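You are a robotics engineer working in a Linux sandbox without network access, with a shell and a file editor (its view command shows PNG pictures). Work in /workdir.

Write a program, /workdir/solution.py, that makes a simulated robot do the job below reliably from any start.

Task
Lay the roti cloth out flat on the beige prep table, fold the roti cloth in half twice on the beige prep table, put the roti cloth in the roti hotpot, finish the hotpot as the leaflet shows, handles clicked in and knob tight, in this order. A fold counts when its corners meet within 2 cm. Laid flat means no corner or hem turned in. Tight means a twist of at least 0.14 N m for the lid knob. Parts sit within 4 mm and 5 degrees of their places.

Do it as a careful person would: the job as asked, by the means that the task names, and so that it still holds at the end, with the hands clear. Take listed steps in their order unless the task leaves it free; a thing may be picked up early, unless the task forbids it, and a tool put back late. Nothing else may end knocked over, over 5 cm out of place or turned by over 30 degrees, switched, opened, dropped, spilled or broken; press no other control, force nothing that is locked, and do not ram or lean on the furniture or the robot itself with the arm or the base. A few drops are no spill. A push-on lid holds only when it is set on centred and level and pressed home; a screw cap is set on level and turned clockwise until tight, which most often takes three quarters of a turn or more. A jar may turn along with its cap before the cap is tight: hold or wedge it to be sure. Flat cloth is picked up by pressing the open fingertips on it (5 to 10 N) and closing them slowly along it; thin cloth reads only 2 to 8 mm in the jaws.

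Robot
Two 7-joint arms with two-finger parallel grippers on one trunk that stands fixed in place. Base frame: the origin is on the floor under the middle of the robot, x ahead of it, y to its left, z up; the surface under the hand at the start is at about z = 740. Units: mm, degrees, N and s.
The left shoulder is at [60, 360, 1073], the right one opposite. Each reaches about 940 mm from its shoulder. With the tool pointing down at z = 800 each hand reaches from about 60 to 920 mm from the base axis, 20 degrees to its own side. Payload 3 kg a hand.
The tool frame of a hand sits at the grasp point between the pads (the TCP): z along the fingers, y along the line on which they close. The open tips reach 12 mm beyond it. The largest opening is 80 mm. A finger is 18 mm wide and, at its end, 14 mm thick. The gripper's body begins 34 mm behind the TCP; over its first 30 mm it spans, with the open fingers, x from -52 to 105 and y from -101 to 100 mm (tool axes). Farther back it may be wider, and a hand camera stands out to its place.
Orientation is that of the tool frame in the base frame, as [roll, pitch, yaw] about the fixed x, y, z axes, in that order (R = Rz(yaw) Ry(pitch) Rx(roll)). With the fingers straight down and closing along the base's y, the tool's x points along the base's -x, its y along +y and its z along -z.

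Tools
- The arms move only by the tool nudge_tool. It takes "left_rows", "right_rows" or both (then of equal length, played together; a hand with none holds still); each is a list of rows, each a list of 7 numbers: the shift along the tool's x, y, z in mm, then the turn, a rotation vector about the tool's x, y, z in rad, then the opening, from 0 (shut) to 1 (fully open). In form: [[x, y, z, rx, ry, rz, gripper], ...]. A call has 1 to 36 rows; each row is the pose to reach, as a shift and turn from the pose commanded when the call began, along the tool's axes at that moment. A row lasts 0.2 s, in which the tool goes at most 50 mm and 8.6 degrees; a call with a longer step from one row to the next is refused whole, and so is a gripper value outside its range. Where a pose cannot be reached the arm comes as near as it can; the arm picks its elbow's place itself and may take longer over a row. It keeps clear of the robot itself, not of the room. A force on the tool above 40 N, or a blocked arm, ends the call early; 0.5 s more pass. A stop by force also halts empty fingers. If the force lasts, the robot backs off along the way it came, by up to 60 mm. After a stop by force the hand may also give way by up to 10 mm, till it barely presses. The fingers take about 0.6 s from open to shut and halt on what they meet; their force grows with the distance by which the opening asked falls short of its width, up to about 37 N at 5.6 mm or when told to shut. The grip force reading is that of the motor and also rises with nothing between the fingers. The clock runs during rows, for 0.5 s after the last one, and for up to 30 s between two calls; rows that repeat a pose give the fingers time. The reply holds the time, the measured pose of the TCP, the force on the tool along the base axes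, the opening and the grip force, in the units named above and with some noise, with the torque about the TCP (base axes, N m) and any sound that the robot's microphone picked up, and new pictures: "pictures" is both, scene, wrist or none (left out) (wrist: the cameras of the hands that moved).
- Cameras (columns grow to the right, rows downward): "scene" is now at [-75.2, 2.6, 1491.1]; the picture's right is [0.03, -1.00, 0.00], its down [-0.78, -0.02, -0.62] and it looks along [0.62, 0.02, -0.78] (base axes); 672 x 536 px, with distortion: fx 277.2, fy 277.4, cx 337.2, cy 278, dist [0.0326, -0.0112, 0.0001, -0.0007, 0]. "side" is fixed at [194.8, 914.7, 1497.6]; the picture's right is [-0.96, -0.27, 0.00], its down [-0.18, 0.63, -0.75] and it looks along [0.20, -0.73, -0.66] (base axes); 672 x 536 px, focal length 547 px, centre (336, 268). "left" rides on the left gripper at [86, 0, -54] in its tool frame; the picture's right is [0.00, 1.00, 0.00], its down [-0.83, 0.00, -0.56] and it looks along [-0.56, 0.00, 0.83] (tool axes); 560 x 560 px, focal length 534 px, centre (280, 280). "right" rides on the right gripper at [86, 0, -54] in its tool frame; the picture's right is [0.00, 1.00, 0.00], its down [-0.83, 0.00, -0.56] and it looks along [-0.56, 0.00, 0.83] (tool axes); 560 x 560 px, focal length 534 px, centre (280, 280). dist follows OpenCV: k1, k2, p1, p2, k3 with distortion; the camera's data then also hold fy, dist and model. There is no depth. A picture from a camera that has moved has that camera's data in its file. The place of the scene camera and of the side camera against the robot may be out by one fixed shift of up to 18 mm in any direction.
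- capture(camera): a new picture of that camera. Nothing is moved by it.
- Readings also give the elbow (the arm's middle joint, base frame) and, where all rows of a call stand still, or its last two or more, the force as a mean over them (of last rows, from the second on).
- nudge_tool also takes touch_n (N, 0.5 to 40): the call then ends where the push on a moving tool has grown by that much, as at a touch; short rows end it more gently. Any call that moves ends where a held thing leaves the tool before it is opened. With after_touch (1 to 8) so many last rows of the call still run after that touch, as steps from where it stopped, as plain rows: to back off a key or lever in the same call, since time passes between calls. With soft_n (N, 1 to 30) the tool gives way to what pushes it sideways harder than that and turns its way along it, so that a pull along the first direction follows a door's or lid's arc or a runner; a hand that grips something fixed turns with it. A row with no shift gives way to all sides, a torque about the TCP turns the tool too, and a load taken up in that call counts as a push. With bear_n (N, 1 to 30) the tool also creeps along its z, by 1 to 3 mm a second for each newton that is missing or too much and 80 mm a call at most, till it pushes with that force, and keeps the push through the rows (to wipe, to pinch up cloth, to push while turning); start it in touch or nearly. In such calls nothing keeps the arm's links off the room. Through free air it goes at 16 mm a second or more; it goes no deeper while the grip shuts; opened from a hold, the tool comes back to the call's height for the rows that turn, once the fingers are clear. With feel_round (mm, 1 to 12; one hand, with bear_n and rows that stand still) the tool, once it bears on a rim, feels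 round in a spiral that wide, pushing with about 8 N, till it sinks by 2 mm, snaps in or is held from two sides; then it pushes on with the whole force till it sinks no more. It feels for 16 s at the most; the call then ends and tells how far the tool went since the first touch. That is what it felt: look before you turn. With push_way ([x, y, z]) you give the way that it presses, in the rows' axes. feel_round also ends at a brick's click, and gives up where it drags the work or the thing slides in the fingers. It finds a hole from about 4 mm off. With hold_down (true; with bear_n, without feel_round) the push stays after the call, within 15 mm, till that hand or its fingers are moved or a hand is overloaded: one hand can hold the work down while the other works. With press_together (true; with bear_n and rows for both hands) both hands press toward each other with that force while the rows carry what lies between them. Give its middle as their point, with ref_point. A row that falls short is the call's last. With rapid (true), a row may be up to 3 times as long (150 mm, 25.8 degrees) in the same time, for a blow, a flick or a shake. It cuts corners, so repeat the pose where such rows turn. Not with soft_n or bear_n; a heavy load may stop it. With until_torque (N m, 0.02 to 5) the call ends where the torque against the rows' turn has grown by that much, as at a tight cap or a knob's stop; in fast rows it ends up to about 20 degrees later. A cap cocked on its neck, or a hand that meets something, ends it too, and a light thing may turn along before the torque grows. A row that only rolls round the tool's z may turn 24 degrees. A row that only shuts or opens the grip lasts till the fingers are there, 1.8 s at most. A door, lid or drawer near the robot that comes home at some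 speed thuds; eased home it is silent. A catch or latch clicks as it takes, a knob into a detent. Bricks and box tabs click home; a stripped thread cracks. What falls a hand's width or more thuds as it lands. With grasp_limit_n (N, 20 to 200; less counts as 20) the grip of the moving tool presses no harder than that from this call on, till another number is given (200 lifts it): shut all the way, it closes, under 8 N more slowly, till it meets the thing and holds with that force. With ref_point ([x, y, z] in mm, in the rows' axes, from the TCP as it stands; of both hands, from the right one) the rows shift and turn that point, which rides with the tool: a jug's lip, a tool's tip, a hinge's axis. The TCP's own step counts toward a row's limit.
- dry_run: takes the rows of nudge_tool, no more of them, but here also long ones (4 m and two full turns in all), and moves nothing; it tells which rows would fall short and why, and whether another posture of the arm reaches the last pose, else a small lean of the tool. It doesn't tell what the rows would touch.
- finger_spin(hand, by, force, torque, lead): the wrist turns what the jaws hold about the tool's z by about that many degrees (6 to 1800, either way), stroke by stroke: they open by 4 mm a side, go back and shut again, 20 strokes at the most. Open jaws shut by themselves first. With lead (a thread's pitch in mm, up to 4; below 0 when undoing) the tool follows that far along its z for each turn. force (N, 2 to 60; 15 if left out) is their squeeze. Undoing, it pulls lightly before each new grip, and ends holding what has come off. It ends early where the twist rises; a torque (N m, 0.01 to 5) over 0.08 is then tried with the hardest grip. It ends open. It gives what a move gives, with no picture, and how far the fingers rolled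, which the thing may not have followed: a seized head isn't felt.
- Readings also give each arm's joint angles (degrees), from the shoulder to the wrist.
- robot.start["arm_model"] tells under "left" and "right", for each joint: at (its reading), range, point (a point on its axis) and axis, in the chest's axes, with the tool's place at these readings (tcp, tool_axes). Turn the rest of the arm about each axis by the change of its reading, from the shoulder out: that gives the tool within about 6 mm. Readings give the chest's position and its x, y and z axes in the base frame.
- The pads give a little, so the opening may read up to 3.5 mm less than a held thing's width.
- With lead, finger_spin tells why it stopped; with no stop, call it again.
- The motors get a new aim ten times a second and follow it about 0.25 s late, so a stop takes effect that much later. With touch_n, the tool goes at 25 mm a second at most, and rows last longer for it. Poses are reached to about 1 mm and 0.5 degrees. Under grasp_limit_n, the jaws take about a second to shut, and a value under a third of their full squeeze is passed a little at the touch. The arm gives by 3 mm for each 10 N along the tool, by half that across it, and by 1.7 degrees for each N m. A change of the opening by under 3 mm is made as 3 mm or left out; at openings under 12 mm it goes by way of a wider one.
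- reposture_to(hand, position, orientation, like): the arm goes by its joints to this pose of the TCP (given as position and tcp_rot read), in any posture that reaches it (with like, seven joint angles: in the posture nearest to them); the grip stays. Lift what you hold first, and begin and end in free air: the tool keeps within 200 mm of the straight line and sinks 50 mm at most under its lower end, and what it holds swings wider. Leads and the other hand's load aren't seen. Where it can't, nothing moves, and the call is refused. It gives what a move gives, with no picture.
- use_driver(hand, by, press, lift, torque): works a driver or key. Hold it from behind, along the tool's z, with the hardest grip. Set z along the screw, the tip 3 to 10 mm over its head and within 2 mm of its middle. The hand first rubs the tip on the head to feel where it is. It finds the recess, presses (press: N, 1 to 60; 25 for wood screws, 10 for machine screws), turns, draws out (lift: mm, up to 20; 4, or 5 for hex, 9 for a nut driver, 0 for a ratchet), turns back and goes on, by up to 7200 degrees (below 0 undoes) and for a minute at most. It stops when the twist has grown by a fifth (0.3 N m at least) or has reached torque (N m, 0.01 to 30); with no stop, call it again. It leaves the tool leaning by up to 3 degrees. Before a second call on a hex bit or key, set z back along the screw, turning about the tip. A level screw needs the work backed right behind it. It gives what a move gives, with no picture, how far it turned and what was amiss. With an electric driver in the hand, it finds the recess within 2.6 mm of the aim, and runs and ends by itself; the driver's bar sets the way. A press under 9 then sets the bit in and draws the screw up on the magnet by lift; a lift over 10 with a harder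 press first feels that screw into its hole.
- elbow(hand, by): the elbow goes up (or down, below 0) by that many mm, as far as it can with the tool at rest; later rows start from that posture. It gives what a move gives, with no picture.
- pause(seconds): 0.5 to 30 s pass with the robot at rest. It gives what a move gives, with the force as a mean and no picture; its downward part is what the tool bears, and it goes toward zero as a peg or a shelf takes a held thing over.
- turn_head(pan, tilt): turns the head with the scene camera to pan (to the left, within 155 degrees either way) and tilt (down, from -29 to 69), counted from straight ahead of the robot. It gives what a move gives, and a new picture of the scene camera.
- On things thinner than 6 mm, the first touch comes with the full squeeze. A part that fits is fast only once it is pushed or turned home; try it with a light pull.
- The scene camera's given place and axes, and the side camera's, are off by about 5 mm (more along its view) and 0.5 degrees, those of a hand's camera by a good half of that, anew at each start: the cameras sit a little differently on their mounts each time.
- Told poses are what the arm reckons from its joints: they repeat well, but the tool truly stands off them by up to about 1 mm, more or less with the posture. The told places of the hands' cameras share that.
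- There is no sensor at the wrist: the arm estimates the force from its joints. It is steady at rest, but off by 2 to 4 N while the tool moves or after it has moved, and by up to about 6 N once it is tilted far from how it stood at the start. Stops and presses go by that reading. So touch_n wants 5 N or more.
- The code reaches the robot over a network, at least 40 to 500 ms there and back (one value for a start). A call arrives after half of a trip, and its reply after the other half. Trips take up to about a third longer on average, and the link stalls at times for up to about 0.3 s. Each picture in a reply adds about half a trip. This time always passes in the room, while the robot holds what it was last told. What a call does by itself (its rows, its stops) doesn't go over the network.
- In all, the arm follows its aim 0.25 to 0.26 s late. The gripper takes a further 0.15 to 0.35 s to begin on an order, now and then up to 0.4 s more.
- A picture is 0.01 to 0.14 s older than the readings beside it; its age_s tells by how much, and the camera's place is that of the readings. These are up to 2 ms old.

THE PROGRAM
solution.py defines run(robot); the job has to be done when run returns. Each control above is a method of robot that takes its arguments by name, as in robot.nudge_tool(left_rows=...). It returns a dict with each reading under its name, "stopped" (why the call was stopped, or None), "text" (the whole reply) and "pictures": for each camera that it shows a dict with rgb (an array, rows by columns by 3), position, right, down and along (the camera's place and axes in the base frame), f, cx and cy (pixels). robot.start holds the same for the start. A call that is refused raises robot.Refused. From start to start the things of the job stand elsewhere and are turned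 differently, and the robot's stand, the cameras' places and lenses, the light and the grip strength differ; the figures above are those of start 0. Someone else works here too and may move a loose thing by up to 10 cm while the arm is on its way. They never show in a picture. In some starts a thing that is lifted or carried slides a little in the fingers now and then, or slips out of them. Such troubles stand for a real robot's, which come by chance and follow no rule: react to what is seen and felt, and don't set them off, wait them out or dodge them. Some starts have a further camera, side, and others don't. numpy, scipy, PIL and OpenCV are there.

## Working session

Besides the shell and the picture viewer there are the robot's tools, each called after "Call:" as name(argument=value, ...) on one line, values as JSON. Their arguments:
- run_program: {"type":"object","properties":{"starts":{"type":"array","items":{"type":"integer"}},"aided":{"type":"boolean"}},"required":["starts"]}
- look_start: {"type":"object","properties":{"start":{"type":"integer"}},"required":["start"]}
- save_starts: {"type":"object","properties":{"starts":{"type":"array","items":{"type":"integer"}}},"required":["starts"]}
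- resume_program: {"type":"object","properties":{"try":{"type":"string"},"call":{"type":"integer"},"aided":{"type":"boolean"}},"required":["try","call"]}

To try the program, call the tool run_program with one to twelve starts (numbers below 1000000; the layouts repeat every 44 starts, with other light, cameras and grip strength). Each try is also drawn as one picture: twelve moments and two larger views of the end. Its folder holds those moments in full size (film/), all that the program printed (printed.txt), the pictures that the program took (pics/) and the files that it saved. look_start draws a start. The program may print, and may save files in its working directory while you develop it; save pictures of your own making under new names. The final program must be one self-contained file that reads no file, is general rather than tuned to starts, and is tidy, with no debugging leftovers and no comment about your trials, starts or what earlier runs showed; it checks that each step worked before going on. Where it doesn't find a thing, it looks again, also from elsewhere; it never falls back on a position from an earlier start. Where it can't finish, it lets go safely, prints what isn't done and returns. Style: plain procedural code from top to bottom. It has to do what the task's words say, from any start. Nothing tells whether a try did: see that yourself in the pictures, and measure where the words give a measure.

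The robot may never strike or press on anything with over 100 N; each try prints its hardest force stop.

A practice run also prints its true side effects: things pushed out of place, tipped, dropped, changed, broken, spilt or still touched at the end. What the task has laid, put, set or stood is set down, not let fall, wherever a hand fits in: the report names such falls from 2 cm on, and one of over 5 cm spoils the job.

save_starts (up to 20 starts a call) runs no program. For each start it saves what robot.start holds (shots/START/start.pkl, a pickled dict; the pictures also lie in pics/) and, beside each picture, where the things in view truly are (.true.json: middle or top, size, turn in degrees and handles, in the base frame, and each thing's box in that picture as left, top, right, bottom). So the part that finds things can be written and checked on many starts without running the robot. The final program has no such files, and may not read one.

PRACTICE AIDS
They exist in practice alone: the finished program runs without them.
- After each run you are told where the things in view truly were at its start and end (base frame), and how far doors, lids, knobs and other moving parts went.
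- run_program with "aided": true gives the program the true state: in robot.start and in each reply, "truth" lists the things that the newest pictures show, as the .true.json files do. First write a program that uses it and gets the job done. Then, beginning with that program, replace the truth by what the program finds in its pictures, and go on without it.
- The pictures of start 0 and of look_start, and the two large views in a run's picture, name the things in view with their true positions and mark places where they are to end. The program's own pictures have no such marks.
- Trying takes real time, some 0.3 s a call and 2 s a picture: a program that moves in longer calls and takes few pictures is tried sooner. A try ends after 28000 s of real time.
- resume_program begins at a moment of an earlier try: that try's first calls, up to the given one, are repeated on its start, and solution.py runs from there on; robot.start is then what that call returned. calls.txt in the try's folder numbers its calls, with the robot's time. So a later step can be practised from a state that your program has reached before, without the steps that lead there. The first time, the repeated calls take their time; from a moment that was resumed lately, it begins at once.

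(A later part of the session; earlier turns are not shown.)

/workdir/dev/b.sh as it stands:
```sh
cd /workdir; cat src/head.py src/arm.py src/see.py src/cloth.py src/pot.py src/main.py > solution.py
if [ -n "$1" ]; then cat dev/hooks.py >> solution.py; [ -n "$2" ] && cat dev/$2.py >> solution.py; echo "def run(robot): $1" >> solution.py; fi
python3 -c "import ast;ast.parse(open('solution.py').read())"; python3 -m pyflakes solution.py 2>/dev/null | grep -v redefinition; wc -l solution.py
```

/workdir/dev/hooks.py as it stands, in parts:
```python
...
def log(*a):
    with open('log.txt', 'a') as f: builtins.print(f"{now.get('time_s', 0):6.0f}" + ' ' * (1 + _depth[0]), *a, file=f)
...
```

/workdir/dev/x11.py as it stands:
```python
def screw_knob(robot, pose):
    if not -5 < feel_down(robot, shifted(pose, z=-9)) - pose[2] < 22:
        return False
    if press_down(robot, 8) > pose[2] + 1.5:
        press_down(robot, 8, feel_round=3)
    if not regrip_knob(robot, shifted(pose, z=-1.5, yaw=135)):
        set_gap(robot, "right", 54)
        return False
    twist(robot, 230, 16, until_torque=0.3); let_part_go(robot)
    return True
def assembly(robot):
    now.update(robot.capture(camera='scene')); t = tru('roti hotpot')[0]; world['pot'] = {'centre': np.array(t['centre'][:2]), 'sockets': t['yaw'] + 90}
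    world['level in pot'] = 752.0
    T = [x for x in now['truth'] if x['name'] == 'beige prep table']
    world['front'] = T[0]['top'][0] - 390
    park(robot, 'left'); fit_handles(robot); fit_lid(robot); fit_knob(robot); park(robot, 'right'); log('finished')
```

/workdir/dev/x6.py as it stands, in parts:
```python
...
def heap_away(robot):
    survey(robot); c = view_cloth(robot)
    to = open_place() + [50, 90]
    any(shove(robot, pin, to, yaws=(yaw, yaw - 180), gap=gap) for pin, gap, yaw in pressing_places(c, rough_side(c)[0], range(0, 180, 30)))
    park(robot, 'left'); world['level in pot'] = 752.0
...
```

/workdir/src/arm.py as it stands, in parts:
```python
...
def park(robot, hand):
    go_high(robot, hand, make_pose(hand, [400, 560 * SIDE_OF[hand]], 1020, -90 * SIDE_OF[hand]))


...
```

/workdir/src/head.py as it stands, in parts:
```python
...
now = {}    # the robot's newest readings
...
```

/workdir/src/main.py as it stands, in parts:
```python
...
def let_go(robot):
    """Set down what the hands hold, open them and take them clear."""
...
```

```bash
cd /workdir; cat dev/x6.py
```

```text
def state(robot):
    now.update(robot.capture(camera='scene'))
    return [(n[-3:], brief(t['centre']), t['yaw'], t['tilt']) for n in ('lid knob', 'hotpot lid', 'roti hotpot') for t in tru(n)]
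_felt = felt_twist
def felt_twist(robot):
    r = _felt(robot); log('felt', round(r, 3), 'z', brief(pose_of('right')[2]), 'yaw', round(pose_of('right')[3]), *(state(robot) if now.get('truth') else ())); return r
def full(robot): pass
def assembly(robot):
    now.update(robot.capture(camera='scene')); t = tru('roti hotpot')[0]; world['pot'] = {'centre': np.array(t['centre'][:2]), 'sockets': t['yaw'] + 90}
    world['level in pot'] = 752.0
    park(robot, 'left'); fit_handles(robot); fit_lid(robot); fit_knob(robot); park(robot, 'right'); log('finished')
import random
_carry = carry; _drops = {}
def where(robot, name):
    full = {'handle': 'hotpot handle', 'lid': 'hotpot lid', 'knob': 'lid knob'}[name]
    now.update(robot.capture(camera='scene')); return [(brief(t['centre']), t['tilt']) for t in tru(full)]
def carry(robot, name, to):
    if _drops.get(name) and np.linalg.norm(to[:2] - world['pot']['centre']) < 175 and gap_of('right') < 50 and grip['right'] == 0 and abs(to[2] - 845) < 15:
        frac = _drops[name].pop(0)
        if frac is not None:
            start = pose_of('right'); level = (844 if len(world['fitted handles']) else 810) + HANGS[name]
            if not move(robot, {'right': [at_least(start, level)]}, step=15): log('real slip'); set_gap(robot, 'right', 0); return False
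            a, b = at_least(start, level), at_least(to, level); n = int(max(np.linalg.norm(b[:2] - a[:2]) / 25, abs(b[3] - a[3]) / 8)) + 2
            track = list(np.linspace(a, b, n + 1))[:int(frac * n) + 4]
            a = pose_of('right'); track = list(np.linspace(a, b, n + 3))[1:int(frac * n) + 5]
            play(robot, {'right': track}, [0] * max(len(track) - 4, 0) + [60] * min(4, len(track)))
            set_gap(robot, 'right', 0); world[name] = pose_of('right')[:2]
            log('DROP', name, round(frac, 2), where(robot, name)); return False
    return _carry(robot, name, to)
def heap_away(robot):
    survey(robot); c = view_cloth(robot)
    to = open_place() + [50, 90]
    any(shove(robot, pin, to, yaws=(yaw, yaw - 180), gap=gap) for pin, gap, yaw in pressing_places(c, rough_side(c)[0], range(0, 180, 30)))
    park(robot, 'left'); world['level in pot'] = 752.0
def drops(robot, names='handle lid knob', seed=0, away=True):
    rnd = random.Random(int(now['left_position'][0] * 10) + seed)
    if 'handle' in names: _drops['handle'] = rnd.choice([[rnd.uniform(0.0, .5), None, rnd.uniform(0.0, .7)], [None, rnd.uniform(0.0, .8), rnd.uniform(0.0, .5)]])
    if 'lid' in names: _drops['lid'] = [rnd.uniform(0.3, .95)]
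    if 'knob' in names: _drops['knob'] = [rnd.uniform(0.05, .5), rnd.uniform(0.05, .6)]
    if away: heap_away(robot)
    for step in (fit_handles, fit_lid, fit_knob): step(robot)
    park(robot, 'right'); log('finished')
```

```bash
cd /workdir; for f in runs/0[6-9]*/log.txt runs/10*/log.txt; do grep -B1 "left the tool" $f | grep -v "^--" | paste - - | sed -E 's/^ *[0-9]+ +([a-z_]+ ?[a-z]*).*\(call ([0-9]+)\).*row ([0-9]+) \((left|right).*call ([0-9]+)\)/\1 \4 \2 \5 row \3/' | awk -v f=$f '{split(f,a,"/"); if ($NF ~ /^[0-9]+$/) printf "%s:%s_%s+%d/r%s  ", a[2], $1, $2, $(NF-2)-$(NF-3), $NF}'; done; echo
```

```text
066_start15:twist_right+1/r10  070_start7:carry_handle+1/r5  078_start12:carry_lid+1/r4  078_start17:carry_lid+1/r7  078_start22:carry_lid+1/r4  078_start8:carry_lid+2/r20  089_start27:carry_handle+1/r5  089_start31:carry_lid+1/r5  089_start31:carry_lid+1/r10  089_start35:carry_knob+2/r14  090_start16:carry_lid+1/r5  090_start16:carry_lid+2/r23  090_start32:carry_handle+1/r5  091_start49:carry_knob+2/r12  092_start46:carry_handle+2/r11  093_start46:carry_handle+2/r17  094_start46:carry_handle+2/r6  094_start49:carry_handle+2/r4  095_start46:carry_lid+2/r14  095_start46:carry_knob+1/r6  095_start51:carry_handle+2/r12  095_start51:carry_knob+1/r5  095_start52:carry_handle+1/r6  098_start120:carry_handle+1/r5  098_start36:carry_handle+1/r4  098_start36:carry_handle+1/r4  098_start37:carry_handle+2/r6  098_start39:carry_handle+1/r4  098_start57:carry_handle+1/r6  099_start224:carry_handle+1/r7  099_start224:carry_lid+1/r8  099_start225:carry_handle+1/r5  099_start225:carry_lid+1/r8  101_start237:carry_knob+2/r11  
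```

```bash
cd /workdir; (cat dev/x6.py; sed -n '1,10p' dev/x11.py; cat <<'E'
def drops(robot):
    rnd = random.Random(int(now['left_position'][0] * 10))
    _drops['handle'] = rnd.choice([[rnd.uniform(0.0, .9)], [None, rnd.uniform(0.0, .9)]])
    _drops['lid'] = [rnd.uniform(0.1, .95)]
    _drops['knob'] = [rnd.uniform(0.05, .95)]
    heap_away(robot)
    for step in (fit_handles, fit_lid, fit_knob):
        try: step(robot)
        except RuntimeError as e: log('GiveUp', e); let_go(robot); return
    park(robot, 'right'); log('finished')
E
) > dev/x12.py; sh dev/b.sh "dev(robot, drops)" x12
```

```text
1616 solution.py
```

Call:
run_program(starts=[240,241,242,243,244,245,246,247,248,249], aided=true)

```text
start 240: the program ran to its end; ended at 458 s after 218 calls; force stops 0; side effects: none; picture: runs/102_start240/film.png
truly, at the start (base frame, mm): roti cloth middle [582.0, 149.0, 756.0], its own corners [[505.0, 174.0, 741.0], [591.0, 188.0, 741.0], [735.0, 134.0, 741.0], [645.0, 172.0, 750.0]], 26% lying open; beige prep table top [795.0, -130.0, 740.0], turned -90.0 degrees; roti hotpot top [620.0, -55.0, 752.0], turned 111.0 degrees; roti hotpot middle [620.0, -55.0, 775.0], turned 111.0 degrees; hotpot lid middle [564.0, -646.0, 758.0], turned 50.0 degrees; lid knob middle [514.0, -338.0, 758.0], turned -95.0 degrees; hotpot handle middle [562.0, -342.0, 778.0], turned -95.0 degrees; hotpot handle middle [626.0, -348.0, 778.0], turned -95.0 degrees; handle tray middle [574.0, -343.0, 750.0], turned -95.0 degrees; hotpot leaflet middle [957.0, 45.0, 873.0], turned -86.0 degrees
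truly, at the end (base frame, mm): roti cloth middle [641.0, 553.0, 751.0], its own corners [[562.0, 571.0, 741.0], [645.0, 612.0, 741.0], [796.0, 523.0, 741.0], [707.0, 578.0, 756.0]], 29% lying open; beige prep table top [795.0, -130.0, 740.0], turned -90.0 degrees; roti hotpot top [624.0, -53.0, 752.0], turned 111.0 degrees; roti hotpot middle [624.0, -53.0, 775.0], turned 111.0 degrees; hotpot lid middle [625.0, -54.0, 821.0], turned -177.0 degrees; lid knob middle [625.0, -54.0, 847.0], turned 76.0 degrees; hotpot handle middle [763.0, 0.0, 813.0], turned 111.0 degrees; hotpot handle middle [485.0, -107.0, 813.0], turned -69.0 degrees; handle tray middle [573.0, -344.0, 750.0], turned -95.0 degrees

start 241: the program ran to its end; ended at 574 s after 260 calls; force stops 0; side effects: none; picture: runs/102_start241/film.png
truly, at the start (base frame, mm): roti cloth middle [458.0, 168.0, 755.0], its own corners [[374.0, 180.0, 741.0], [446.0, 225.0, 741.0], [605.0, 224.0, 741.0], [447.0, 100.0, 799.0]], 39% lying open; beige prep table top [645.0, -80.0, 740.0], turned -90.0 degrees; roti hotpot top [467.0, -30.0, 752.0], turned 120.0 degrees; roti hotpot middle [467.0, -30.0, 775.0], turned 120.0 degrees; hotpot lid middle [534.0, -605.0, 758.0], turned 24.0 degrees; lid knob middle [385.0, -300.0, 758.0], turned -90.0 degrees; hotpot handle middle [433.0, -300.0, 778.0], turned -90.0 degrees; hotpot handle middle [497.0, -300.0, 778.0], turned -90.0 degrees; handle tray middle [445.0, -300.0, 750.0], turned -90.0 degrees; hotpot leaflet middle [788.0, 112.0, 873.0], turned -90.0 degrees
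truly, at the end (base frame, mm): roti cloth middle [435.0, 494.0, 749.0], its own corners [[353.0, 427.0, 741.0], [401.0, 527.0, 742.0], [539.0, 637.0, 741.0], [537.0, 374.0, 741.0]], 58% lying open; roti hotpot top [470.0, -31.0, 752.0], turned 121.0 degrees; roti hotpot middle [470.0, -31.0, 775.0], turned 121.0 degrees; hotpot lid middle [471.0, -32.0, 821.0], turned 162.0 degrees; lid knob middle [471.0, -32.0, 847.0], turned 25.0 degrees; hotpot handle middle [342.0, -107.0, 813.0], turned 121.0 degrees; hotpot handle middle [598.0, 46.0, 813.0], turned -59.0 degrees; handle tray middle [445.0, -300.0, 750.0], turned -90.0 degrees

start 242: the program ran to its end; ended at 547 s after 217 calls; force stops 0; side effects: none; picture: runs/102_start242/film.png
truly, at the start (base frame, mm): roti cloth middle [590.0, 42.0, 757.0], its own corners [[505.0, 70.0, 741.0], [585.0, 113.0, 741.0], [705.0, 95.0, 748.0], [571.0, -25.0, 745.0]], 31% lying open; beige prep table top [795.0, -230.0, 740.0], turned -90.0 degrees; roti hotpot top [631.0, -157.0, 752.0], turned -98.0 degrees; roti hotpot middle [631.0, -157.0, 775.0], turned -98.0 degrees; hotpot lid middle [558.0, -669.0, 758.0], turned 6.0 degrees; lid knob middle [508.0, -415.0, 758.0], turned -91.0 degrees; hotpot handle middle [556.0, -416.0, 778.0], turned -91.0 degrees; hotpot handle middle [620.0, -417.0, 778.0], turned -91.0 degrees; handle tray middle [568.0, -416.0, 750.0], turned -91.0 degrees; hotpot leaflet middle [946.0, -68.0, 873.0], turned -96.0 degrees
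truly, at the end (base frame, mm): roti cloth middle [594.0, 441.0, 751.0], its own corners [[504.0, 460.0, 741.0], [579.0, 536.0, 741.0], [691.0, 515.0, 748.0], [599.0, 288.0, 741.0]], 46% lying open; beige prep table top [795.0, -230.0, 740.0], turned -90.0 degrees; roti hotpot top [631.0, -157.0, 752.0], turned -98.0 degrees; roti hotpot middle [631.0, -157.0, 775.0], turned -98.0 degrees; hotpot lid middle [558.0, -669.0, 758.0], turned 6.0 degrees; lid knob middle [508.0, -415.0, 758.0], turned -91.0 degrees; hotpot handle middle [483.0, -137.0, 813.0], turned -98.0 degrees; hotpot handle middle [751.0, -430.0, 747.0], turned 173.0 degrees; handle tray middle [568.0, -416.0, 750.0], turned -91.0 degrees

start 243: the program ran to its end; ended at 437 s after 175 calls; force stops 0; side effects: none; picture: runs/102_start243/film.png
truly, at the start (base frame, mm): roti cloth middle [531.0, 155.0, 755.0], its own corners [[433.0, 143.0, 741.0], [498.0, 200.0, 741.0], [632.0, 252.0, 741.0], [560.0, 66.0, 741.0]], 35% lying open; roti hotpot top [548.0, -54.0, 752.0], turned 108.0 degrees; roti hotpot middle [548.0, -54.0, 775.0], turned 108.0 degrees; hotpot lid middle [563.0, -615.0, 758.0], turned -19.0 degrees; lid knob middle [431.0, -356.0, 758.0], turned -83.0 degrees; hotpot handle middle [479.0, -350.0, 778.0], turned -83.0 degrees; hotpot handle middle [542.0, -343.0, 778.0], turned -83.0 degrees; handle tray middle [491.0, -349.0, 750.0], turned -83.0 degrees
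truly, at the end (base frame, mm): roti cloth middle [507.0, 424.0, 748.0], its own corners [[413.0, 320.0, 741.0], [460.0, 445.0, 741.0], [562.0, 603.0, 741.0], [644.0, 341.0, 741.0]], 64% lying open; roti hotpot top [552.0, -54.0, 752.0], turned 108.0 degrees; roti hotpot middle [552.0, -54.0, 775.0], turned 108.0 degrees; hotpot lid middle [554.0, -55.0, 821.0], turned 82.0 degrees; lid knob middle [554.0, -55.0, 847.0], turned -111.0 degrees; hotpot handle middle [411.0, -101.0, 813.0], turned -72.0 degrees; hotpot handle middle [694.0, -8.0, 813.0], turned -72.0 degrees; handle tray middle [491.0, -349.0, 750.0], turned -83.0 degrees

start 244: the program ran to its end; ended at 465 s after 199 calls; force stops 0; side effects: none; picture: runs/102_start244/film.png
truly, at the start (base frame, mm): roti cloth middle [560.0, 74.0, 756.0], its own corners [[475.0, 75.0, 741.0], [537.0, 154.0, 741.0], [706.0, 88.0, 741.0], [566.0, 40.0, 769.0]], 26% lying open; beige prep table top [745.0, -180.0, 740.0], turned -90.0 degrees; roti hotpot top [588.0, -93.0, 752.0], turned -32.0 degrees; roti hotpot middle [588.0, -93.0, 775.0], turned -32.0 degrees; hotpot lid middle [603.0, -690.0, 758.0], turned -161.0 degrees; lid knob middle [478.0, -396.0, 758.0], turned -94.0 degrees; hotpot handle middle [526.0, -399.0, 778.0], turned -94.0 degrees; hotpot handle middle [590.0, -404.0, 778.0], turned -94.0 degrees; handle tray middle [538.0, -400.0, 750.0], turned -94.0 degrees
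truly, at the end (base frame, mm): roti cloth middle [579.0, 404.0, 746.0], its own corners [[517.0, 466.0, 741.0], [607.0, 550.0, 741.0], [726.0, 304.0, 741.0], [508.0, 343.0, 741.0]], 56% lying open; beige prep table top [745.0, -180.0, 740.0], turned -90.0 degrees; roti hotpot top [591.0, -89.0, 752.0], turned -31.0 degrees; roti hotpot middle [591.0, -89.0, 775.0], turned -31.0 degrees; hotpot lid middle [592.0, -87.0, 821.0], turned -66.0 degrees; lid knob middle [592.0, -87.0, 847.0], turned -102.0 degrees; hotpot handle middle [669.0, 38.0, 813.0], turned -31.0 degrees; hotpot handle middle [514.0, -216.0, 813.0], turned -31.0 degrees; handle tray middle [538.0, -400.0, 750.0], turned -94.0 degrees

start 245: the program ran to its end; ended at 252 s after 115 calls; force stops 0; side effects: none; picture: runs/102_start245/film.png
truly, at the start (base frame, mm): roti cloth middle [500.0, 176.0, 752.0], its own corners [[405.0, 164.0, 741.0], [462.0, 241.0, 741.0], [610.0, 284.0, 741.0], [565.0, 96.0, 741.0]], 39% lying open; beige prep table top [645.0, -130.0, 740.0], turned -90.0 degrees; roti hotpot top [474.0, -60.0, 752.0], turned 58.0 degrees; roti hotpot middle [474.0, -60.0, 775.0], turned 58.0 degrees; hotpot lid middle [532.0, -637.0, 758.0], turned 169.0 degrees; lid knob middle [345.0, -352.0, 758.0], turned -94.0 degrees; hotpot handle middle [393.0, -355.0, 778.0], turned -94.0 degrees; hotpot handle middle [457.0, -359.0, 778.0], turned -94.0 degrees; hotpot leaflet middle [793.0, 13.0, 873.0], turned -90.0 degrees; handle tray middle [405.0, -356.0, 750.0], turned -94.0 degrees
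truly, at the end (base frame, mm): roti cloth middle [460.0, 447.0, 749.0], its own corners [[326.0, 411.0, 741.0], [393.0, 525.0, 741.0], [542.0, 606.0, 741.0], [580.0, 337.0, 741.0]], 62% lying open; beige prep table top [645.0, -130.0, 740.0], turned -90.0 degrees; roti hotpot top [474.0, -60.0, 752.0], turned 58.0 degrees; roti hotpot middle [474.0, -60.0, 775.0], turned 58.0 degrees; hotpot lid middle [532.0, -637.0, 758.0], turned 169.0 degrees; lid knob middle [345.0, -352.0, 758.0], turned -94.0 degrees; hotpot handle middle [348.0, 19.0, 813.0], turned -122.0 degrees; hotpot handle middle [512.0, -289.0, 779.0], turned 60.0 degrees; handle tray middle [405.0, -356.0, 750.0], turned -94.0 degrees

start 246: the program ran to its end; ended at 415 s after 193 calls; force stops 0; side effects: none; picture: runs/102_start246/film.png
truly, at the start (base frame, mm): roti cloth middle [572.0, 200.0, 753.0], its own corners [[498.0, 236.0, 741.0], [596.0, 265.0, 741.0], [713.0, 198.0, 741.0], [585.0, 147.0, 742.0]], 32% lying open; beige prep table top [745.0, -130.0, 740.0], turned -90.0 degrees; roti hotpot top [541.0, -89.0, 752.0], turned -96.0 degrees; roti hotpot middle [541.0, -89.0, 775.0], turned -96.0 degrees; hotpot lid middle [528.0, -631.0, 758.0], turned -78.0 degrees; lid knob middle [487.0, -314.0, 758.0], turned -92.0 degrees; hotpot handle middle [535.0, -315.0, 778.0], turned -92.0 degrees; hotpot handle middle [599.0, -317.0, 778.0], turned -92.0 degrees; handle tray middle [547.0, -315.0, 750.0], turned -92.0 degrees
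truly, at the end (base frame, mm): roti cloth middle [575.0, 583.0, 753.0], its own corners [[499.0, 569.0, 741.0], [587.0, 648.0, 741.0], [727.0, 607.0, 741.0], [600.0, 557.0, 740.0]], 31% lying open; beige prep table top [745.0, -130.0, 740.0], turned -90.0 degrees; roti hotpot top [541.0, -89.0, 752.0], turned -96.0 degrees; roti hotpot middle [541.0, -89.0, 775.0], turned -96.0 degrees; hotpot lid middle [541.0, -89.0, 821.0], turned 61.0 degrees; lid knob middle [541.0, -89.0, 847.0], turned -154.0 degrees; hotpot handle middle [689.0, -105.0, 813.0], turned -97.0 degrees; hotpot handle middle [393.0, -72.0, 813.0], turned -97.0 degrees; handle tray middle [546.0, -314.0, 750.0], turned -92.0 degrees

start 247: the program ran to its end; ended at 246 s after 124 calls; force stops 0; side effects: none; picture: runs/102_start247/film.png
truly, at the start (base frame, mm): roti cloth middle [463.0, 150.0, 753.0], its own corners [[379.0, 170.0, 741.0], [462.0, 205.0, 741.0], [588.0, 172.0, 741.0], [540.0, 160.0, 783.0]], 28% lying open; roti hotpot top [539.0, -95.0, 752.0], turned -80.0 degrees; roti hotpot middle [539.0, -95.0, 775.0], turned -80.0 degrees; hotpot lid middle [485.0, -627.0, 758.0], turned -155.0 degrees; lid knob middle [431.0, -347.0, 758.0], turned -96.0 degrees; hotpot handle middle [479.0, -352.0, 778.0], turned -96.0 degrees; hotpot handle middle [543.0, -358.0, 778.0], turned -96.0 degrees; handle tray middle [491.0, -353.0, 750.0], turned -96.0 degrees; hotpot leaflet middle [859.0, 72.0, 873.0], turned -95.0 degrees
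truly, at the end (base frame, mm): roti cloth middle [487.0, 557.0, 750.0], its own corners [[410.0, 515.0, 741.0], [466.0, 582.0, 743.0], [629.0, 583.0, 741.0], [574.0, 599.0, 760.0]], 30% lying open; roti hotpot top [539.0, -95.0, 752.0], turned -80.0 degrees; roti hotpot middle [539.0, -95.0, 775.0], turned -80.0 degrees; hotpot lid middle [485.0, -627.0, 758.0], turned -155.0 degrees; lid knob middle [431.0, -347.0, 758.0], turned -96.0 degrees; hotpot handle middle [598.0, -38.0, 759.0], turned 133.0 degrees; hotpot handle middle [543.0, -358.0, 778.0], turned -96.0 degrees; handle tray middle [491.0, -353.0, 750.0], turned -96.0 degrees

start 248: the program ran to its end; ended at 471 s after 217 calls; force stops 0; side effects: none; picture: runs/102_start248/film.png
truly, at the start (base frame, mm): roti cloth middle [484.0, 236.0, 753.0], its own corners [[415.0, 281.0, 741.0], [532.0, 307.0, 741.0], [628.0, 251.0, 741.0], [464.0, 155.0, 741.0]], 37% lying open; beige prep table top [695.0, -80.0, 740.0], turned -90.0 degrees; roti hotpot top [502.0, -6.0, 752.0], turned -166.0 degrees; roti hotpot middle [502.0, -6.0, 775.0], turned -166.0 degrees; hotpot lid middle [455.0, -542.0, 758.0], turned 11.0 degrees; lid knob middle [399.0, -290.0, 758.0], turned -79.0 degrees; hotpot handle middle [446.0, -281.0, 778.0], turned -79.0 degrees; hotpot handle middle [509.0, -269.0, 778.0], turned -79.0 degrees; handle tray middle [458.0, -279.0, 750.0], turned -79.0 degrees; hotpot leaflet middle [829.0, 67.0, 873.0], turned -79.0 degrees
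truly, at the end (base frame, mm): roti cloth middle [480.0, 510.0, 748.0], its own corners [[398.0, 447.0, 741.0], [433.0, 618.0, 741.0], [578.0, 644.0, 741.0], [580.0, 383.0, 741.0]], 60% lying open; roti hotpot top [501.0, -7.0, 752.0], turned -167.0 degrees; roti hotpot middle [501.0, -7.0, 775.0], turned -167.0 degrees; hotpot lid middle [501.0, -5.0, 821.0], turned 163.0 degrees; lid knob middle [501.0, -5.0, 847.0], turned -104.0 degrees; hotpot handle middle [468.0, 139.0, 813.0], turned -167.0 degrees; hotpot handle middle [533.0, -152.0, 813.0], turned -167.0 degrees; handle tray middle [458.0, -279.0, 750.0], turned -79.0 degrees

start 249: the program ran to its end; ended at 536 s after 251 calls; force stops 0; side effects: none; picture: runs/102_start249/film.png
truly, at the start (base frame, mm): roti cloth middle [490.0, 109.0, 752.0], its own corners [[412.0, 145.0, 741.0], [517.0, 176.0, 741.0], [629.0, 130.0, 743.0], [488.0, -16.0, 741.0]], 38% lying open; beige prep table top [695.0, -230.0, 740.0], turned -90.0 degrees; roti hotpot top [567.0, -166.0, 752.0], turned -91.0 degrees; roti hotpot middle [567.0, -166.0, 775.0], turned -91.0 degrees; hotpot lid middle [501.0, -714.0, 758.0], turned 156.0 degrees; lid knob middle [416.0, -405.0, 758.0], turned -88.0 degrees; hotpot handle middle [464.0, -404.0, 778.0], turned -88.0 degrees; hotpot handle middle [528.0, -401.0, 778.0], turned -88.0 degrees; handle tray middle [476.0, -403.0, 750.0], turned -88.0 degrees; hotpot leaflet middle [843.0, -47.0, 873.0], turned -90.0 degrees
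truly, at the end (base frame, mm): roti cloth middle [506.0, 479.0, 752.0], its own corners [[419.0, 441.0, 741.0], [523.0, 542.0, 741.0], [639.0, 557.0, 741.0], [526.0, 390.0, 741.0]], 36% lying open; beige prep table top [695.0, -230.0, 740.0], turned -90.0 degrees; roti hotpot top [568.0, -167.0, 752.0], turned -91.0 degrees; roti hotpot middle [568.0, -167.0, 775.0], turned -91.0 degrees; hotpot lid middle [570.0, -167.0, 821.0], turned -89.0 degrees; lid knob middle [570.0, -167.0, 847.0], turned 13.0 degrees; hotpot handle middle [419.0, -164.0, 813.0], turned -91.0 degrees; hotpot handle middle [717.0, -169.0, 813.0], turned -91.0 degrees; handle tray middle [475.0, -404.0, 750.0], turned -88.0 degrees
```

```bash
cd /workdir; for s in 242 245 247; do echo "== $s"; sed -n '/DROP/,$p' runs/102_start$s/log.txt | grep -v "feel_down\|hotpot\|press_d" | sed 's/ gaps [0-9.]*/ g/; s/centre://; s/kind://; s/\.[0-9]\([],} ]\)/\1/g; s/  */ /g' | cut -c1-150 | awk '/->/{sub(/.*->/," >"); printf "%s",$0; next}{printf "\n%s",$0}' | awk 'NR<26' ; done
```

```text
== 242

 140 DROP handle 0.71 [('[483,-137,813]', 0), ('[830,-425,747]', 91)]
 148 take handle (call 69)
 175 #26 handle {flat handle [832,-423] top:752 heading:12} ('err', '[2,1]', 102.0)
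 175 close_on [832,-423,752,12,0,0] [[0,20],0,40,[16,34],[0,12,-12],0] (call 79) > 752 g 0.0 > True g 27.2
 195 lay_clear handle {flat handle [832,-423] top:752 heading:12} [0,0] (call 83)
 195 carry handle [754,-418,790,90,0,0] (call 83) > True g 27.2 > 752 g 27.2
 216 #27 handle {flat handle [755,-417] top:752 heading:92} ('err', '[0,4]', -180.0)
 216 close_on [754,-405,756,92,45,0] [[0],80,0,[63,69],[0],12] (call 92) > 755 g 79.9 > True g 67.3 > [754,-405,755,92,45,0] g 67.3
 229 carry handle [769,-176,828,-8,-45,0] (call 96)
 229 !! stopped in row 5 (right hand): the held thing left the tool; the commanded pose is now the measured one (call 97) > False g 0.0
 238 take handle (call 102)
 241 #29 handle {flat handle [755,-412] top:752 heading:92} ('err', '[0,4]', -178.0)
 241 close_on [754,-400,756,92,45,0] [[0],80,0,[63,69],[0],12] (call 104) > 755 g 79.9 > True g 67.3 > [755,-398,755,92,44,0] g 67.3
 254 carry handle [768,-176,828,-8,-45,0] (call 108)
 254 !! stopped in row 8 (right hand): the held thing left the tool; the commanded pose is now the measured one (call 109) > False g 0.0
 265 reposture right [145,13,-123,140,14,14,-178] [43,-8,-24,138,-28,16,-146]
 269 take handle (call 115)
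 278 #32 handle {flat handle [751,-432] top:752 heading:264} ('err', '[0,-2]', 173.0)
 278 close_on [750,-444,756,-96,45,0] [[0],80,0,[63,69],[0],12] (call 119)
 286 MOVE SHORT {'right': ('[729,-435,962,29,40,-0]', '[750,-444,890,-96,45,0]', '[12,71,-44,27,15,119,-42]')}
 288 MOVE SHORT {'right': ('[728,-436,960,28,40,-0]', '[750,-444,801,-96,45,0]', '[10,73,-43,24,15,120,-41]')} > False g 79.9
 290 MOVE SHORT {'right': ('[727,-436,973,28,40,-0]', '[728,-435,1031,28,40,-0]', '[10,72,-43,23,14,121,-42]')}
 295 #33 handle {flat handle [751,-432] top:752 heading:264} ('err', '[0,-2]', 173.0)
 295 close_on [749,-444,756,-96,45,0] [[0],80,0,[63,69],[0],12] (call 125)
== 245

 159 DROP handle 0.85 [('[348,19,813]', 0), ('[512,-289,779]', 165)]
 167 take handle (call 85)
 244 GiveUp the handle is not to be seen
 252 END cpu 50 {left:[2,-2,1] right:[-0,3,1]}
== 247

 101 DROP handle 0.76 [('[598,-38,759]', 91), ('[543,-358,778]', 0)]
 109 take handle (call 54)
 116 #21 handle {flat handle [595,-41] top:764 heading:224} ('err', '[-2,-3]', 133.0)
 123 #22 handle {flat handle [595,-41] top:764 heading:224} ('err', '[-2,-3]', 133.0)
 130 #23 handle {flat handle [595,-41] top:764 heading:224} ('err', '[-2,-3]', 133.0)
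 138 #24 handle {flat handle [595,-40] top:764 heading:224} ('err', '[-2,-2]', 133.0)
 146 #25 handle {flat handle [595,-41] top:764 heading:224} ('err', '[-2,-3]', 133.0)
 154 #26 handle {flat handle [595,-41] top:764 heading:224} ('err', '[-2,-3]', 133.0)
 161 #27 handle {flat handle [596,-41] top:764 heading:224} ('err', '[-2,-3]', 133.0)
 169 #28 handle {flat handle [595,-41] top:764 heading:224} ('err', '[-2,-3]', 133.0)
 176 #29 handle {flat handle [595,-41] top:764 heading:224} ('err', '[-3,-3]', 133.0)
 184 #30 handle {flat handle [595,-41] top:764 heading:224} ('err', '[-3,-3]', 133.0)
 192 #31 handle {flat handle [595,-41] top:764 heading:224} ('err', '[-2,-3]', 133.0)
 200 #32 handle {flat handle [595,-41] top:764 heading:224} ('err', '[-2,-3]', 133.0)
 207 #33 handle {flat handle [595,-41] top:764 heading:224} ('err', '[-2,-3]', 133.0)
 215 #34 handle {flat handle [595,-41] top:764 heading:224} ('err', '[-2,-3]', 133.0)
 223 #35 handle {flat handle [595,-41] top:764 heading:224} ('err', '[-2,-3]', 133.0)
 230 #36 handle {flat handle [595,-41] top:764 heading:224} ('err', '[-2,-3]', 133.0)
 237 GiveUp the handle can't be gripped
 246 END cpu 66 {left:[-1,0,5] right:[2,0,1]}
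```

```bash
cd /workdir && sh dev/b.sh && python3 dev/lint.py; wc -l src/*.py solution.py; cat src/pot.py
```

```text
1473 solution.py
unused top set()
long []
   260 src/arm.py
   388 src/cloth.py
    69 src/head.py
    50 src/main.py
   301 src/pot.py
   405 src/see.py
  1473 solution.py
  2946 total
# ---------------------------------------------------------------- finishing the hotpot

def holds_part():
    """Whether something keeps the right hand's fingers from the gap that they were told."""
    return abs(gap_of("right") - grip["right"]) > 2.6


def holds_truly(name):
    """Whether the gap is that of the part gripped squarely."""
    return abs(gap_of("right") - GRIPPED_WIDTH[name]) < 2.5


def feel_down(robot, pose):
    """Lower the right hand toward a pose till it touches something, and give the height at which it ends."""
    move(robot, {"right": [pose]}, step=8, touch_n=9)
    return pose_of("right")[2]


def press_down(robot, force, **options):
    """Press what the right hand holds straight down, and give the height at which the hand ends."""
    pose = pose_of("right")
    play(robot, {"right": [pose] * 10}, bear_n=force, push_way=(-axes(pose)[2]).tolist(), **options)
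    return pose_of("right")[2]


def let_part_go(robot):
    """Ease the fingers off what they hold, from inside or outside, and lift them away."""
    inside = gap_of("right") < grip["right"] - 2.6
    set_gap(robot, "right", np.clip(gap_of("right") + (-22 if inside else 22), 0, 80))
    rise(robot, ["right"], 70)


def wrist_yaw(place, yaw):
    """Of the two yaws that give the same grip, the one that leaves the right wrist more room."""
    middle = middle_yaw("right", place)
    return middle + wrap(yaw - middle, 180)


def carry(robot, name, to):
    """Lift the held part clear of the things and take it to above a pose. Tells whether it got there in the fingers."""
    start, level = pose_of("right"), HANGS[name] + (FITTED_HANDLE_TOP if len(world["fitted handles"]) else POT_RIM)
    lifted = at_least(shifted(start, z=45), level + min(2 * np.hypot(*start[4:]), 35))
    arrived = move(robot, {"right": [lifted]}, step=15) and move(robot, {"right": [at_least(to, level)]}, step=25)
    set_gap(robot, "right", grip["right"])
    world[name] = pose_of("right")[:2]
    return arrived and holds_part()


def set_down(robot, name, pose):
    """Take the held part to a pose and lower it till it rests there."""
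    if holds_part() and carry(robot, name, pose) and move(robot, {"right": [shifted(pose, z=25)]}, step=20):
        feel_down(robot, shifted(pose, z=-45))


def locate_part(robot, name):
    """Find a part. The lid is seen from a second place as well, which tells how it is tilted."""
    if name != "lid":
        return locate(robot, "right", name, find_handle if name == "handle" else find_knob, world[name], STUD_TOP)
    first = locate(robot, "right", name, find_lid, world[name], POT_RIM, within=30)
    aside = first["centre"] + 100 * toward(bearing("right", first["centre"]) + 90)
    second = find_lid(look(robot, "right", aside, POT_RIM))
    if second is None:
        return first
    return fit_ring(*(np.vstack([first[key], second[key]]) for key in ("cameras", "rays"))) or first


def grasp_choices(part):
    """The poses, grasps and leans in which the right hand has room to grip a part from above, the squarest first."""
    slant = Rotation.align_vectors([part.get("normal", [0, 0, 1])], [[0, 0, 1]])[0].as_matrix()
    choices = []
    for lean, grasp in itertools.product(LEANS, GRASPS[part["kind"]]):
        for yaw in part["heading"] + np.array(grasp.turns):
            top = np.append(part["centre"] + grasp.aside * toward(yaw - 90), part["top"])
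            tcp = top - grasp.depths[0] * slant[:, 2]
            poses = [pose_from("right", tcp, slant @ axes([0, 0, 0, wrist_yaw(tcp, yaw) + half, *lean]))
                     for half in (0, 180)]
            choices += [(pose, grasp, lean) for pose in poses if has_room("right", pose, grasp.before)][:1]
    return choices


def close_on(robot, pose, grasp):
    """Come down on a pose and grip, at one depth after the other. Tells whether the fingers hold what they should."""
    move(robot, {"right": [at_least(shifted(pose, z=50), 890)]}, gap=grasp.before)
    if not now["stopped"] and move(robot, {"right": [shifted(pose, z=45)]}):
        for depth in grasp.depths:
            if grip["right"] != grasp.before:
                set_gap(robot, "right", grasp.before)
            feel_down(robot, shifted(pose, z=grasp.depths[0] - depth))
            if grasp.holds[0] < set_gap(robot, "right", grasp.after) < grasp.holds[1]:
                return True
    return False


def tilted_pose(part):
    """The pose that grips a part that lies on its side, with the hand tilted toward its top."""
    place = part["centre"] + TILTED_GRASPS[part["kind"]].aside * toward(part["heading"])
    return make_pose("right", place, TABLE + 16, part["heading"], 45)


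def lies_ready(part):
    """Whether a part lies on its side on bare table, headed so that the hand has room to tilt."""
    return (part["kind"] in TILTED_GRASPS and np.linalg.norm(part["centre"] - world["bare"]) < 60
            and abs(wrap(part["heading"])) < 125 and has_room("right", tilted_pose(part)))


def lay_clear(robot, name, part, lean):
    """Lay the held part on bare table, headed to the side on which the hand can tilt.
    A handle that is askew is laid over."""
    held, roll, ways = pose_of("right"), 30 if part["kind"] == "askew handle" else lean[1], []
    for heads in (90, -90):
        turn = heads - part["heading"]
        place = world["bare"] + turned(held[:2] - part["centre"], turn)
        pose = make_pose("right", place, TABLE + 50, held[3] + turn, lean[0], roll)
        tilted = make_pose("right", world["bare"] + 20 * toward(heads), TABLE + 16, heads, 45)
        ways.append((2 * within_reach("right", pose) + has_room("right", tilted), pose))
    set_down(robot, name, max(ways, key=lambda way: way[0])[1])


def stand_knob_up(robot, pose):
    """Tilt the hand back from the pose in which it gripped the fallen knob, and set the knob down."""
    move(robot, {"right": [shifted(pose, z=16), make_pose("right", pose, TABLE + 34, pose[3], -27)]}, step=8)
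    feel_down(robot, shifted(pose_of("right"), z=-15))


def take(robot, name):
    """Find a part, grip it with the right hand and give the pose of that grip. A part that can't be gripped
    squarely where it lies is first laid on bare table. There a fallen handle is taken with a tilted hand,
    and a fallen knob is stood up."""
    misses = []
    for _ in range(GRIPPING_TRIES):
        part = locate_part(robot, name)
        world[name], choices = part["centre"], grasp_choices(part)
        if lies_ready(part):
            pose = tilted_pose(part)
            if close_on(robot, pose, TILTED_GRASPS[part["kind"]]):
                if name == "handle":
                    return pose_of("right")
                stand_knob_up(robot, pose)
        elif choices:
            missed_here = sum(np.linalg.norm(part["centre"] - miss) < 35 for miss in misses)
            pose, grasp, lean = choices[missed_here % len(choices)]
            square = grasp is GRASPS[name][0] and not any(lean)
            if not close_on(robot, pose, grasp):
                misses.append(part["centre"])
            elif square and pose_of("right")[2] < pose[2] + 3 and holds_truly(name):
                return pose_of("right")
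            else:
                lay_clear(robot, name, part, lean)
        let_part_go(robot)
    raise RuntimeError(f"the {name} can't be gripped")


def fit_part(robot, name, goal, seat):
    """Take a part to its goal and seat it. If it slips out or doesn't go in, find it anew and try again."""
    for _ in range(FITTING_TRIES):
        pose = goal(robot)
        taken_at = take(robot, name)
        if taken_at[4] > 40:  # a handle taken lying flat comes upright with the hand tilted the other way
            yaw = wrist_yaw(pose, pose[3] + 90)
            pose = make_pose("right", pose[:2] - 9.5 * toward(yaw), pose[2] - 9, yaw, -45)
        if carry(robot, name, pose) and seat(robot, pose):
            return
        set_down(robot, name, taken_at)
        let_part_go(robot)
    raise RuntimeError(f"the {name} doesn't go in")


def survey_tray(robot):
    """Find the tray and the knob, and check the right hand's camera on the knob."""
    beside_pot = world["pot"]["centre"] + [-40, -290]
    measure_tint(robot, "right", beside_pot)
    world["tray"] = locate(robot, "right", "handle tray", find_tray, beside_pot, STUD_TOP, within=60)
    knob = locate(robot, "right", "knob", find_knob, world["tray"]["centre"] - [60, 0], STUD_TOP, within=30)
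    world["knob"] = calibrate(robot, "right", find_knob, knob["centre"], STUD_TOP)


def socket_pose(side):
    """The pose that holds a handle in the socket on this side of the pot."""
    socket = side + wrap(world["pot"]["sockets"] - side, 180)
    place = world["pot"]["centre"] + SOCKET_RADIUS * toward(socket)
    return make_pose("right", place, FITTED_HANDLE_TOP - 7, wrist_yaw(place, socket + 90))


def handle_goal(robot, side):
    locate_pot(robot, "right")
    return socket_pose(side)


def seat_handle(robot, pose):
    """Press the handle in till it clicks. If the other socket is out of reach, draw the pot nearer by this handle."""
    if not -6 < feel_down(robot, shifted(pose, z=-10)) - pose[2] < 23:
        return False
    for force in (24, 30):
        if "snap" not in now["text"] and press_down(robot, force) > pose[2] + 6.5 and "snap" not in now["text"]:
            rise(robot, ["right"], 6)
            press_down(robot, force, feel_round=3)
    if "snap" not in now["text"] and abs(pose_of("right")[2] - pose[2]) > 6.5:
        return False
    other = socket_pose(heading(world["pot"]["centre"] - pose[:2]))
    shortfall = stretch_of("right", other) - REACH
    if shortfall > 0:
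        pull = -shortfall * toward(bearing("right", other))
        move(robot, {"right": [shifted(pose, *pull)]}, step=5)
        world["pot"]["centre"] += pull
    if not holds_part():
        return False
    let_part_go(robot)
    return True


def fit_handles(robot):
    survey_tray(robot)
    world["bare"], left_side = world["tray"]["centre"] + [190, 0], 90 + wrap(world["pot"]["sockets"] - 90, 180)
    for side in sorted((left_side, left_side + 180), key=lambda side: stretch_of("right", socket_pose(side)) > REACH):
        world["handle"] = world["tray"]["centre"] + [20, 0]
        fit_part(robot, "handle", lambda robot: handle_goal(robot, side), seat_handle)
        world["fitted handles"] = np.vstack([world["fitted handles"], socket_pose(side)[:2]])


def lid_goal(robot):
    """Over the pot. While the lid lies on it and hides its rim, the pot is taken to be where it was last seen."""
    pot = find_pot(look(robot, "right", world["pot"]["centre"], POT_RIM))
    if pot is None:
        covered = np.linalg.norm(world["lid"] - world["pot"]["centre"]) < 2 * POT_RADIUS
        pot = world["pot"] if covered else locate_pot(robot, "right")
    centre = world["pot"]["centre"] = pot["centre"]
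    return make_pose("right", centre, SEATED_STUD_TOP + 3, middle_yaw("right", centre))


def seat_lid(robot, pose):
    """Set the lid in the pot's rim, let it go and see that it sits there level and centred."""
    if not -6 < feel_down(robot, shifted(pose, z=-10)) - pose[2] < 22:
        return False
    if press_down(robot, 8) > pose[2] + 2.5:
        press_down(robot, 10, feel_round=4)
    let_part_go(robot)
    lid = locate_part(robot, "lid")
    return lid["top"] < SEATED_STUD_TOP + 3 and np.linalg.norm(lid["centre"] - pose[:2]) < 5


def fit_lid(robot):
    beside_tray = world["tray"]["centre"] + [30, -280]
    world["lid"] = world["bare"] = locate(robot, "right", "lid", find_lid, beside_tray, POT_RIM, within=150)["centre"]
    fit_part(robot, "lid", lid_goal, seat_lid)
    world["level in pot"] = SEATED_STUD_TOP - RING_BELOW_STUD + 3


def knob_goal(robot):
    stud = locate(robot, "right", "lid", find_lid, world["pot"]["centre"], SEATED_STUD_TOP - RING_BELOW_STUD)["centre"]
    return make_pose("right", stud, SET_KNOB_TOP - GRASPS["knob"][0].depths[0], middle_yaw("right", stud))


def regrip_knob(robot, pose):
    """Open the fingers, turn the hand back to a pose over the knob and shut them again."""
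    set_gap(robot, "right", 50)
    start, above = shifted(pose_of("right"), z=7), shifted(pose, z=7)
    play(robot, {"right": np.linspace(start, above, int(abs(above[3] - start[3]) / 20) + 3)})
    move(robot, {"right": [pose]}, step=8)
    set_gap(robot, "right", 0)
    return holds_truly("knob")


def twist(robot, by, step, **options):
    """Turn the right hand clockwise, bearing down so that lid and pot hold still, and give the torque felt."""
    start = pose_of("right")
    angles = np.concatenate([np.linspace(0, by, int(by / step) + 2)[1:], [by] * 3])
    play(robot, {"right": [shifted(start, yaw=-angle) for angle in angles]}, bear_n=17, **options)
    return now["right_torque"][2]


def felt_twist(robot):
    """The mean torque over a few short turns, as a single reading is coarse."""
    return np.mean([twist(robot, 6, 4) for _ in range(4)])


def screw_knob(robot, pose):
    """Set the knob on the stud and turn it until the twist has risen well over that of the loose knob."""
    if not -5 < feel_down(robot, shifted(pose, z=-9)) - pose[2] < 22:
        return False
    if press_down(robot, 8) > pose[2] + 1.5:
        press_down(robot, 8, feel_round=3)
    loose = []
    for _ in range(10):
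        if not regrip_knob(robot, shifted(pose, z=-1.5, yaw=135)):
            set_gap(robot, "right", 54)
            return False
        loose = loose or [felt_twist(robot)]
        twist(robot, 230, 16, until_torque=0.3)
        torque = felt_twist(robot)
        if torque > np.median(loose) + 0.27 and holds_part():
            let_part_go(robot)
            return True
        loose.append(torque)
    let_part_go(robot)
    raise RuntimeError("the knob doesn't come tight")


def fit_knob(robot):
    fit_part(robot, "knob", knob_goal, screw_knob)
```

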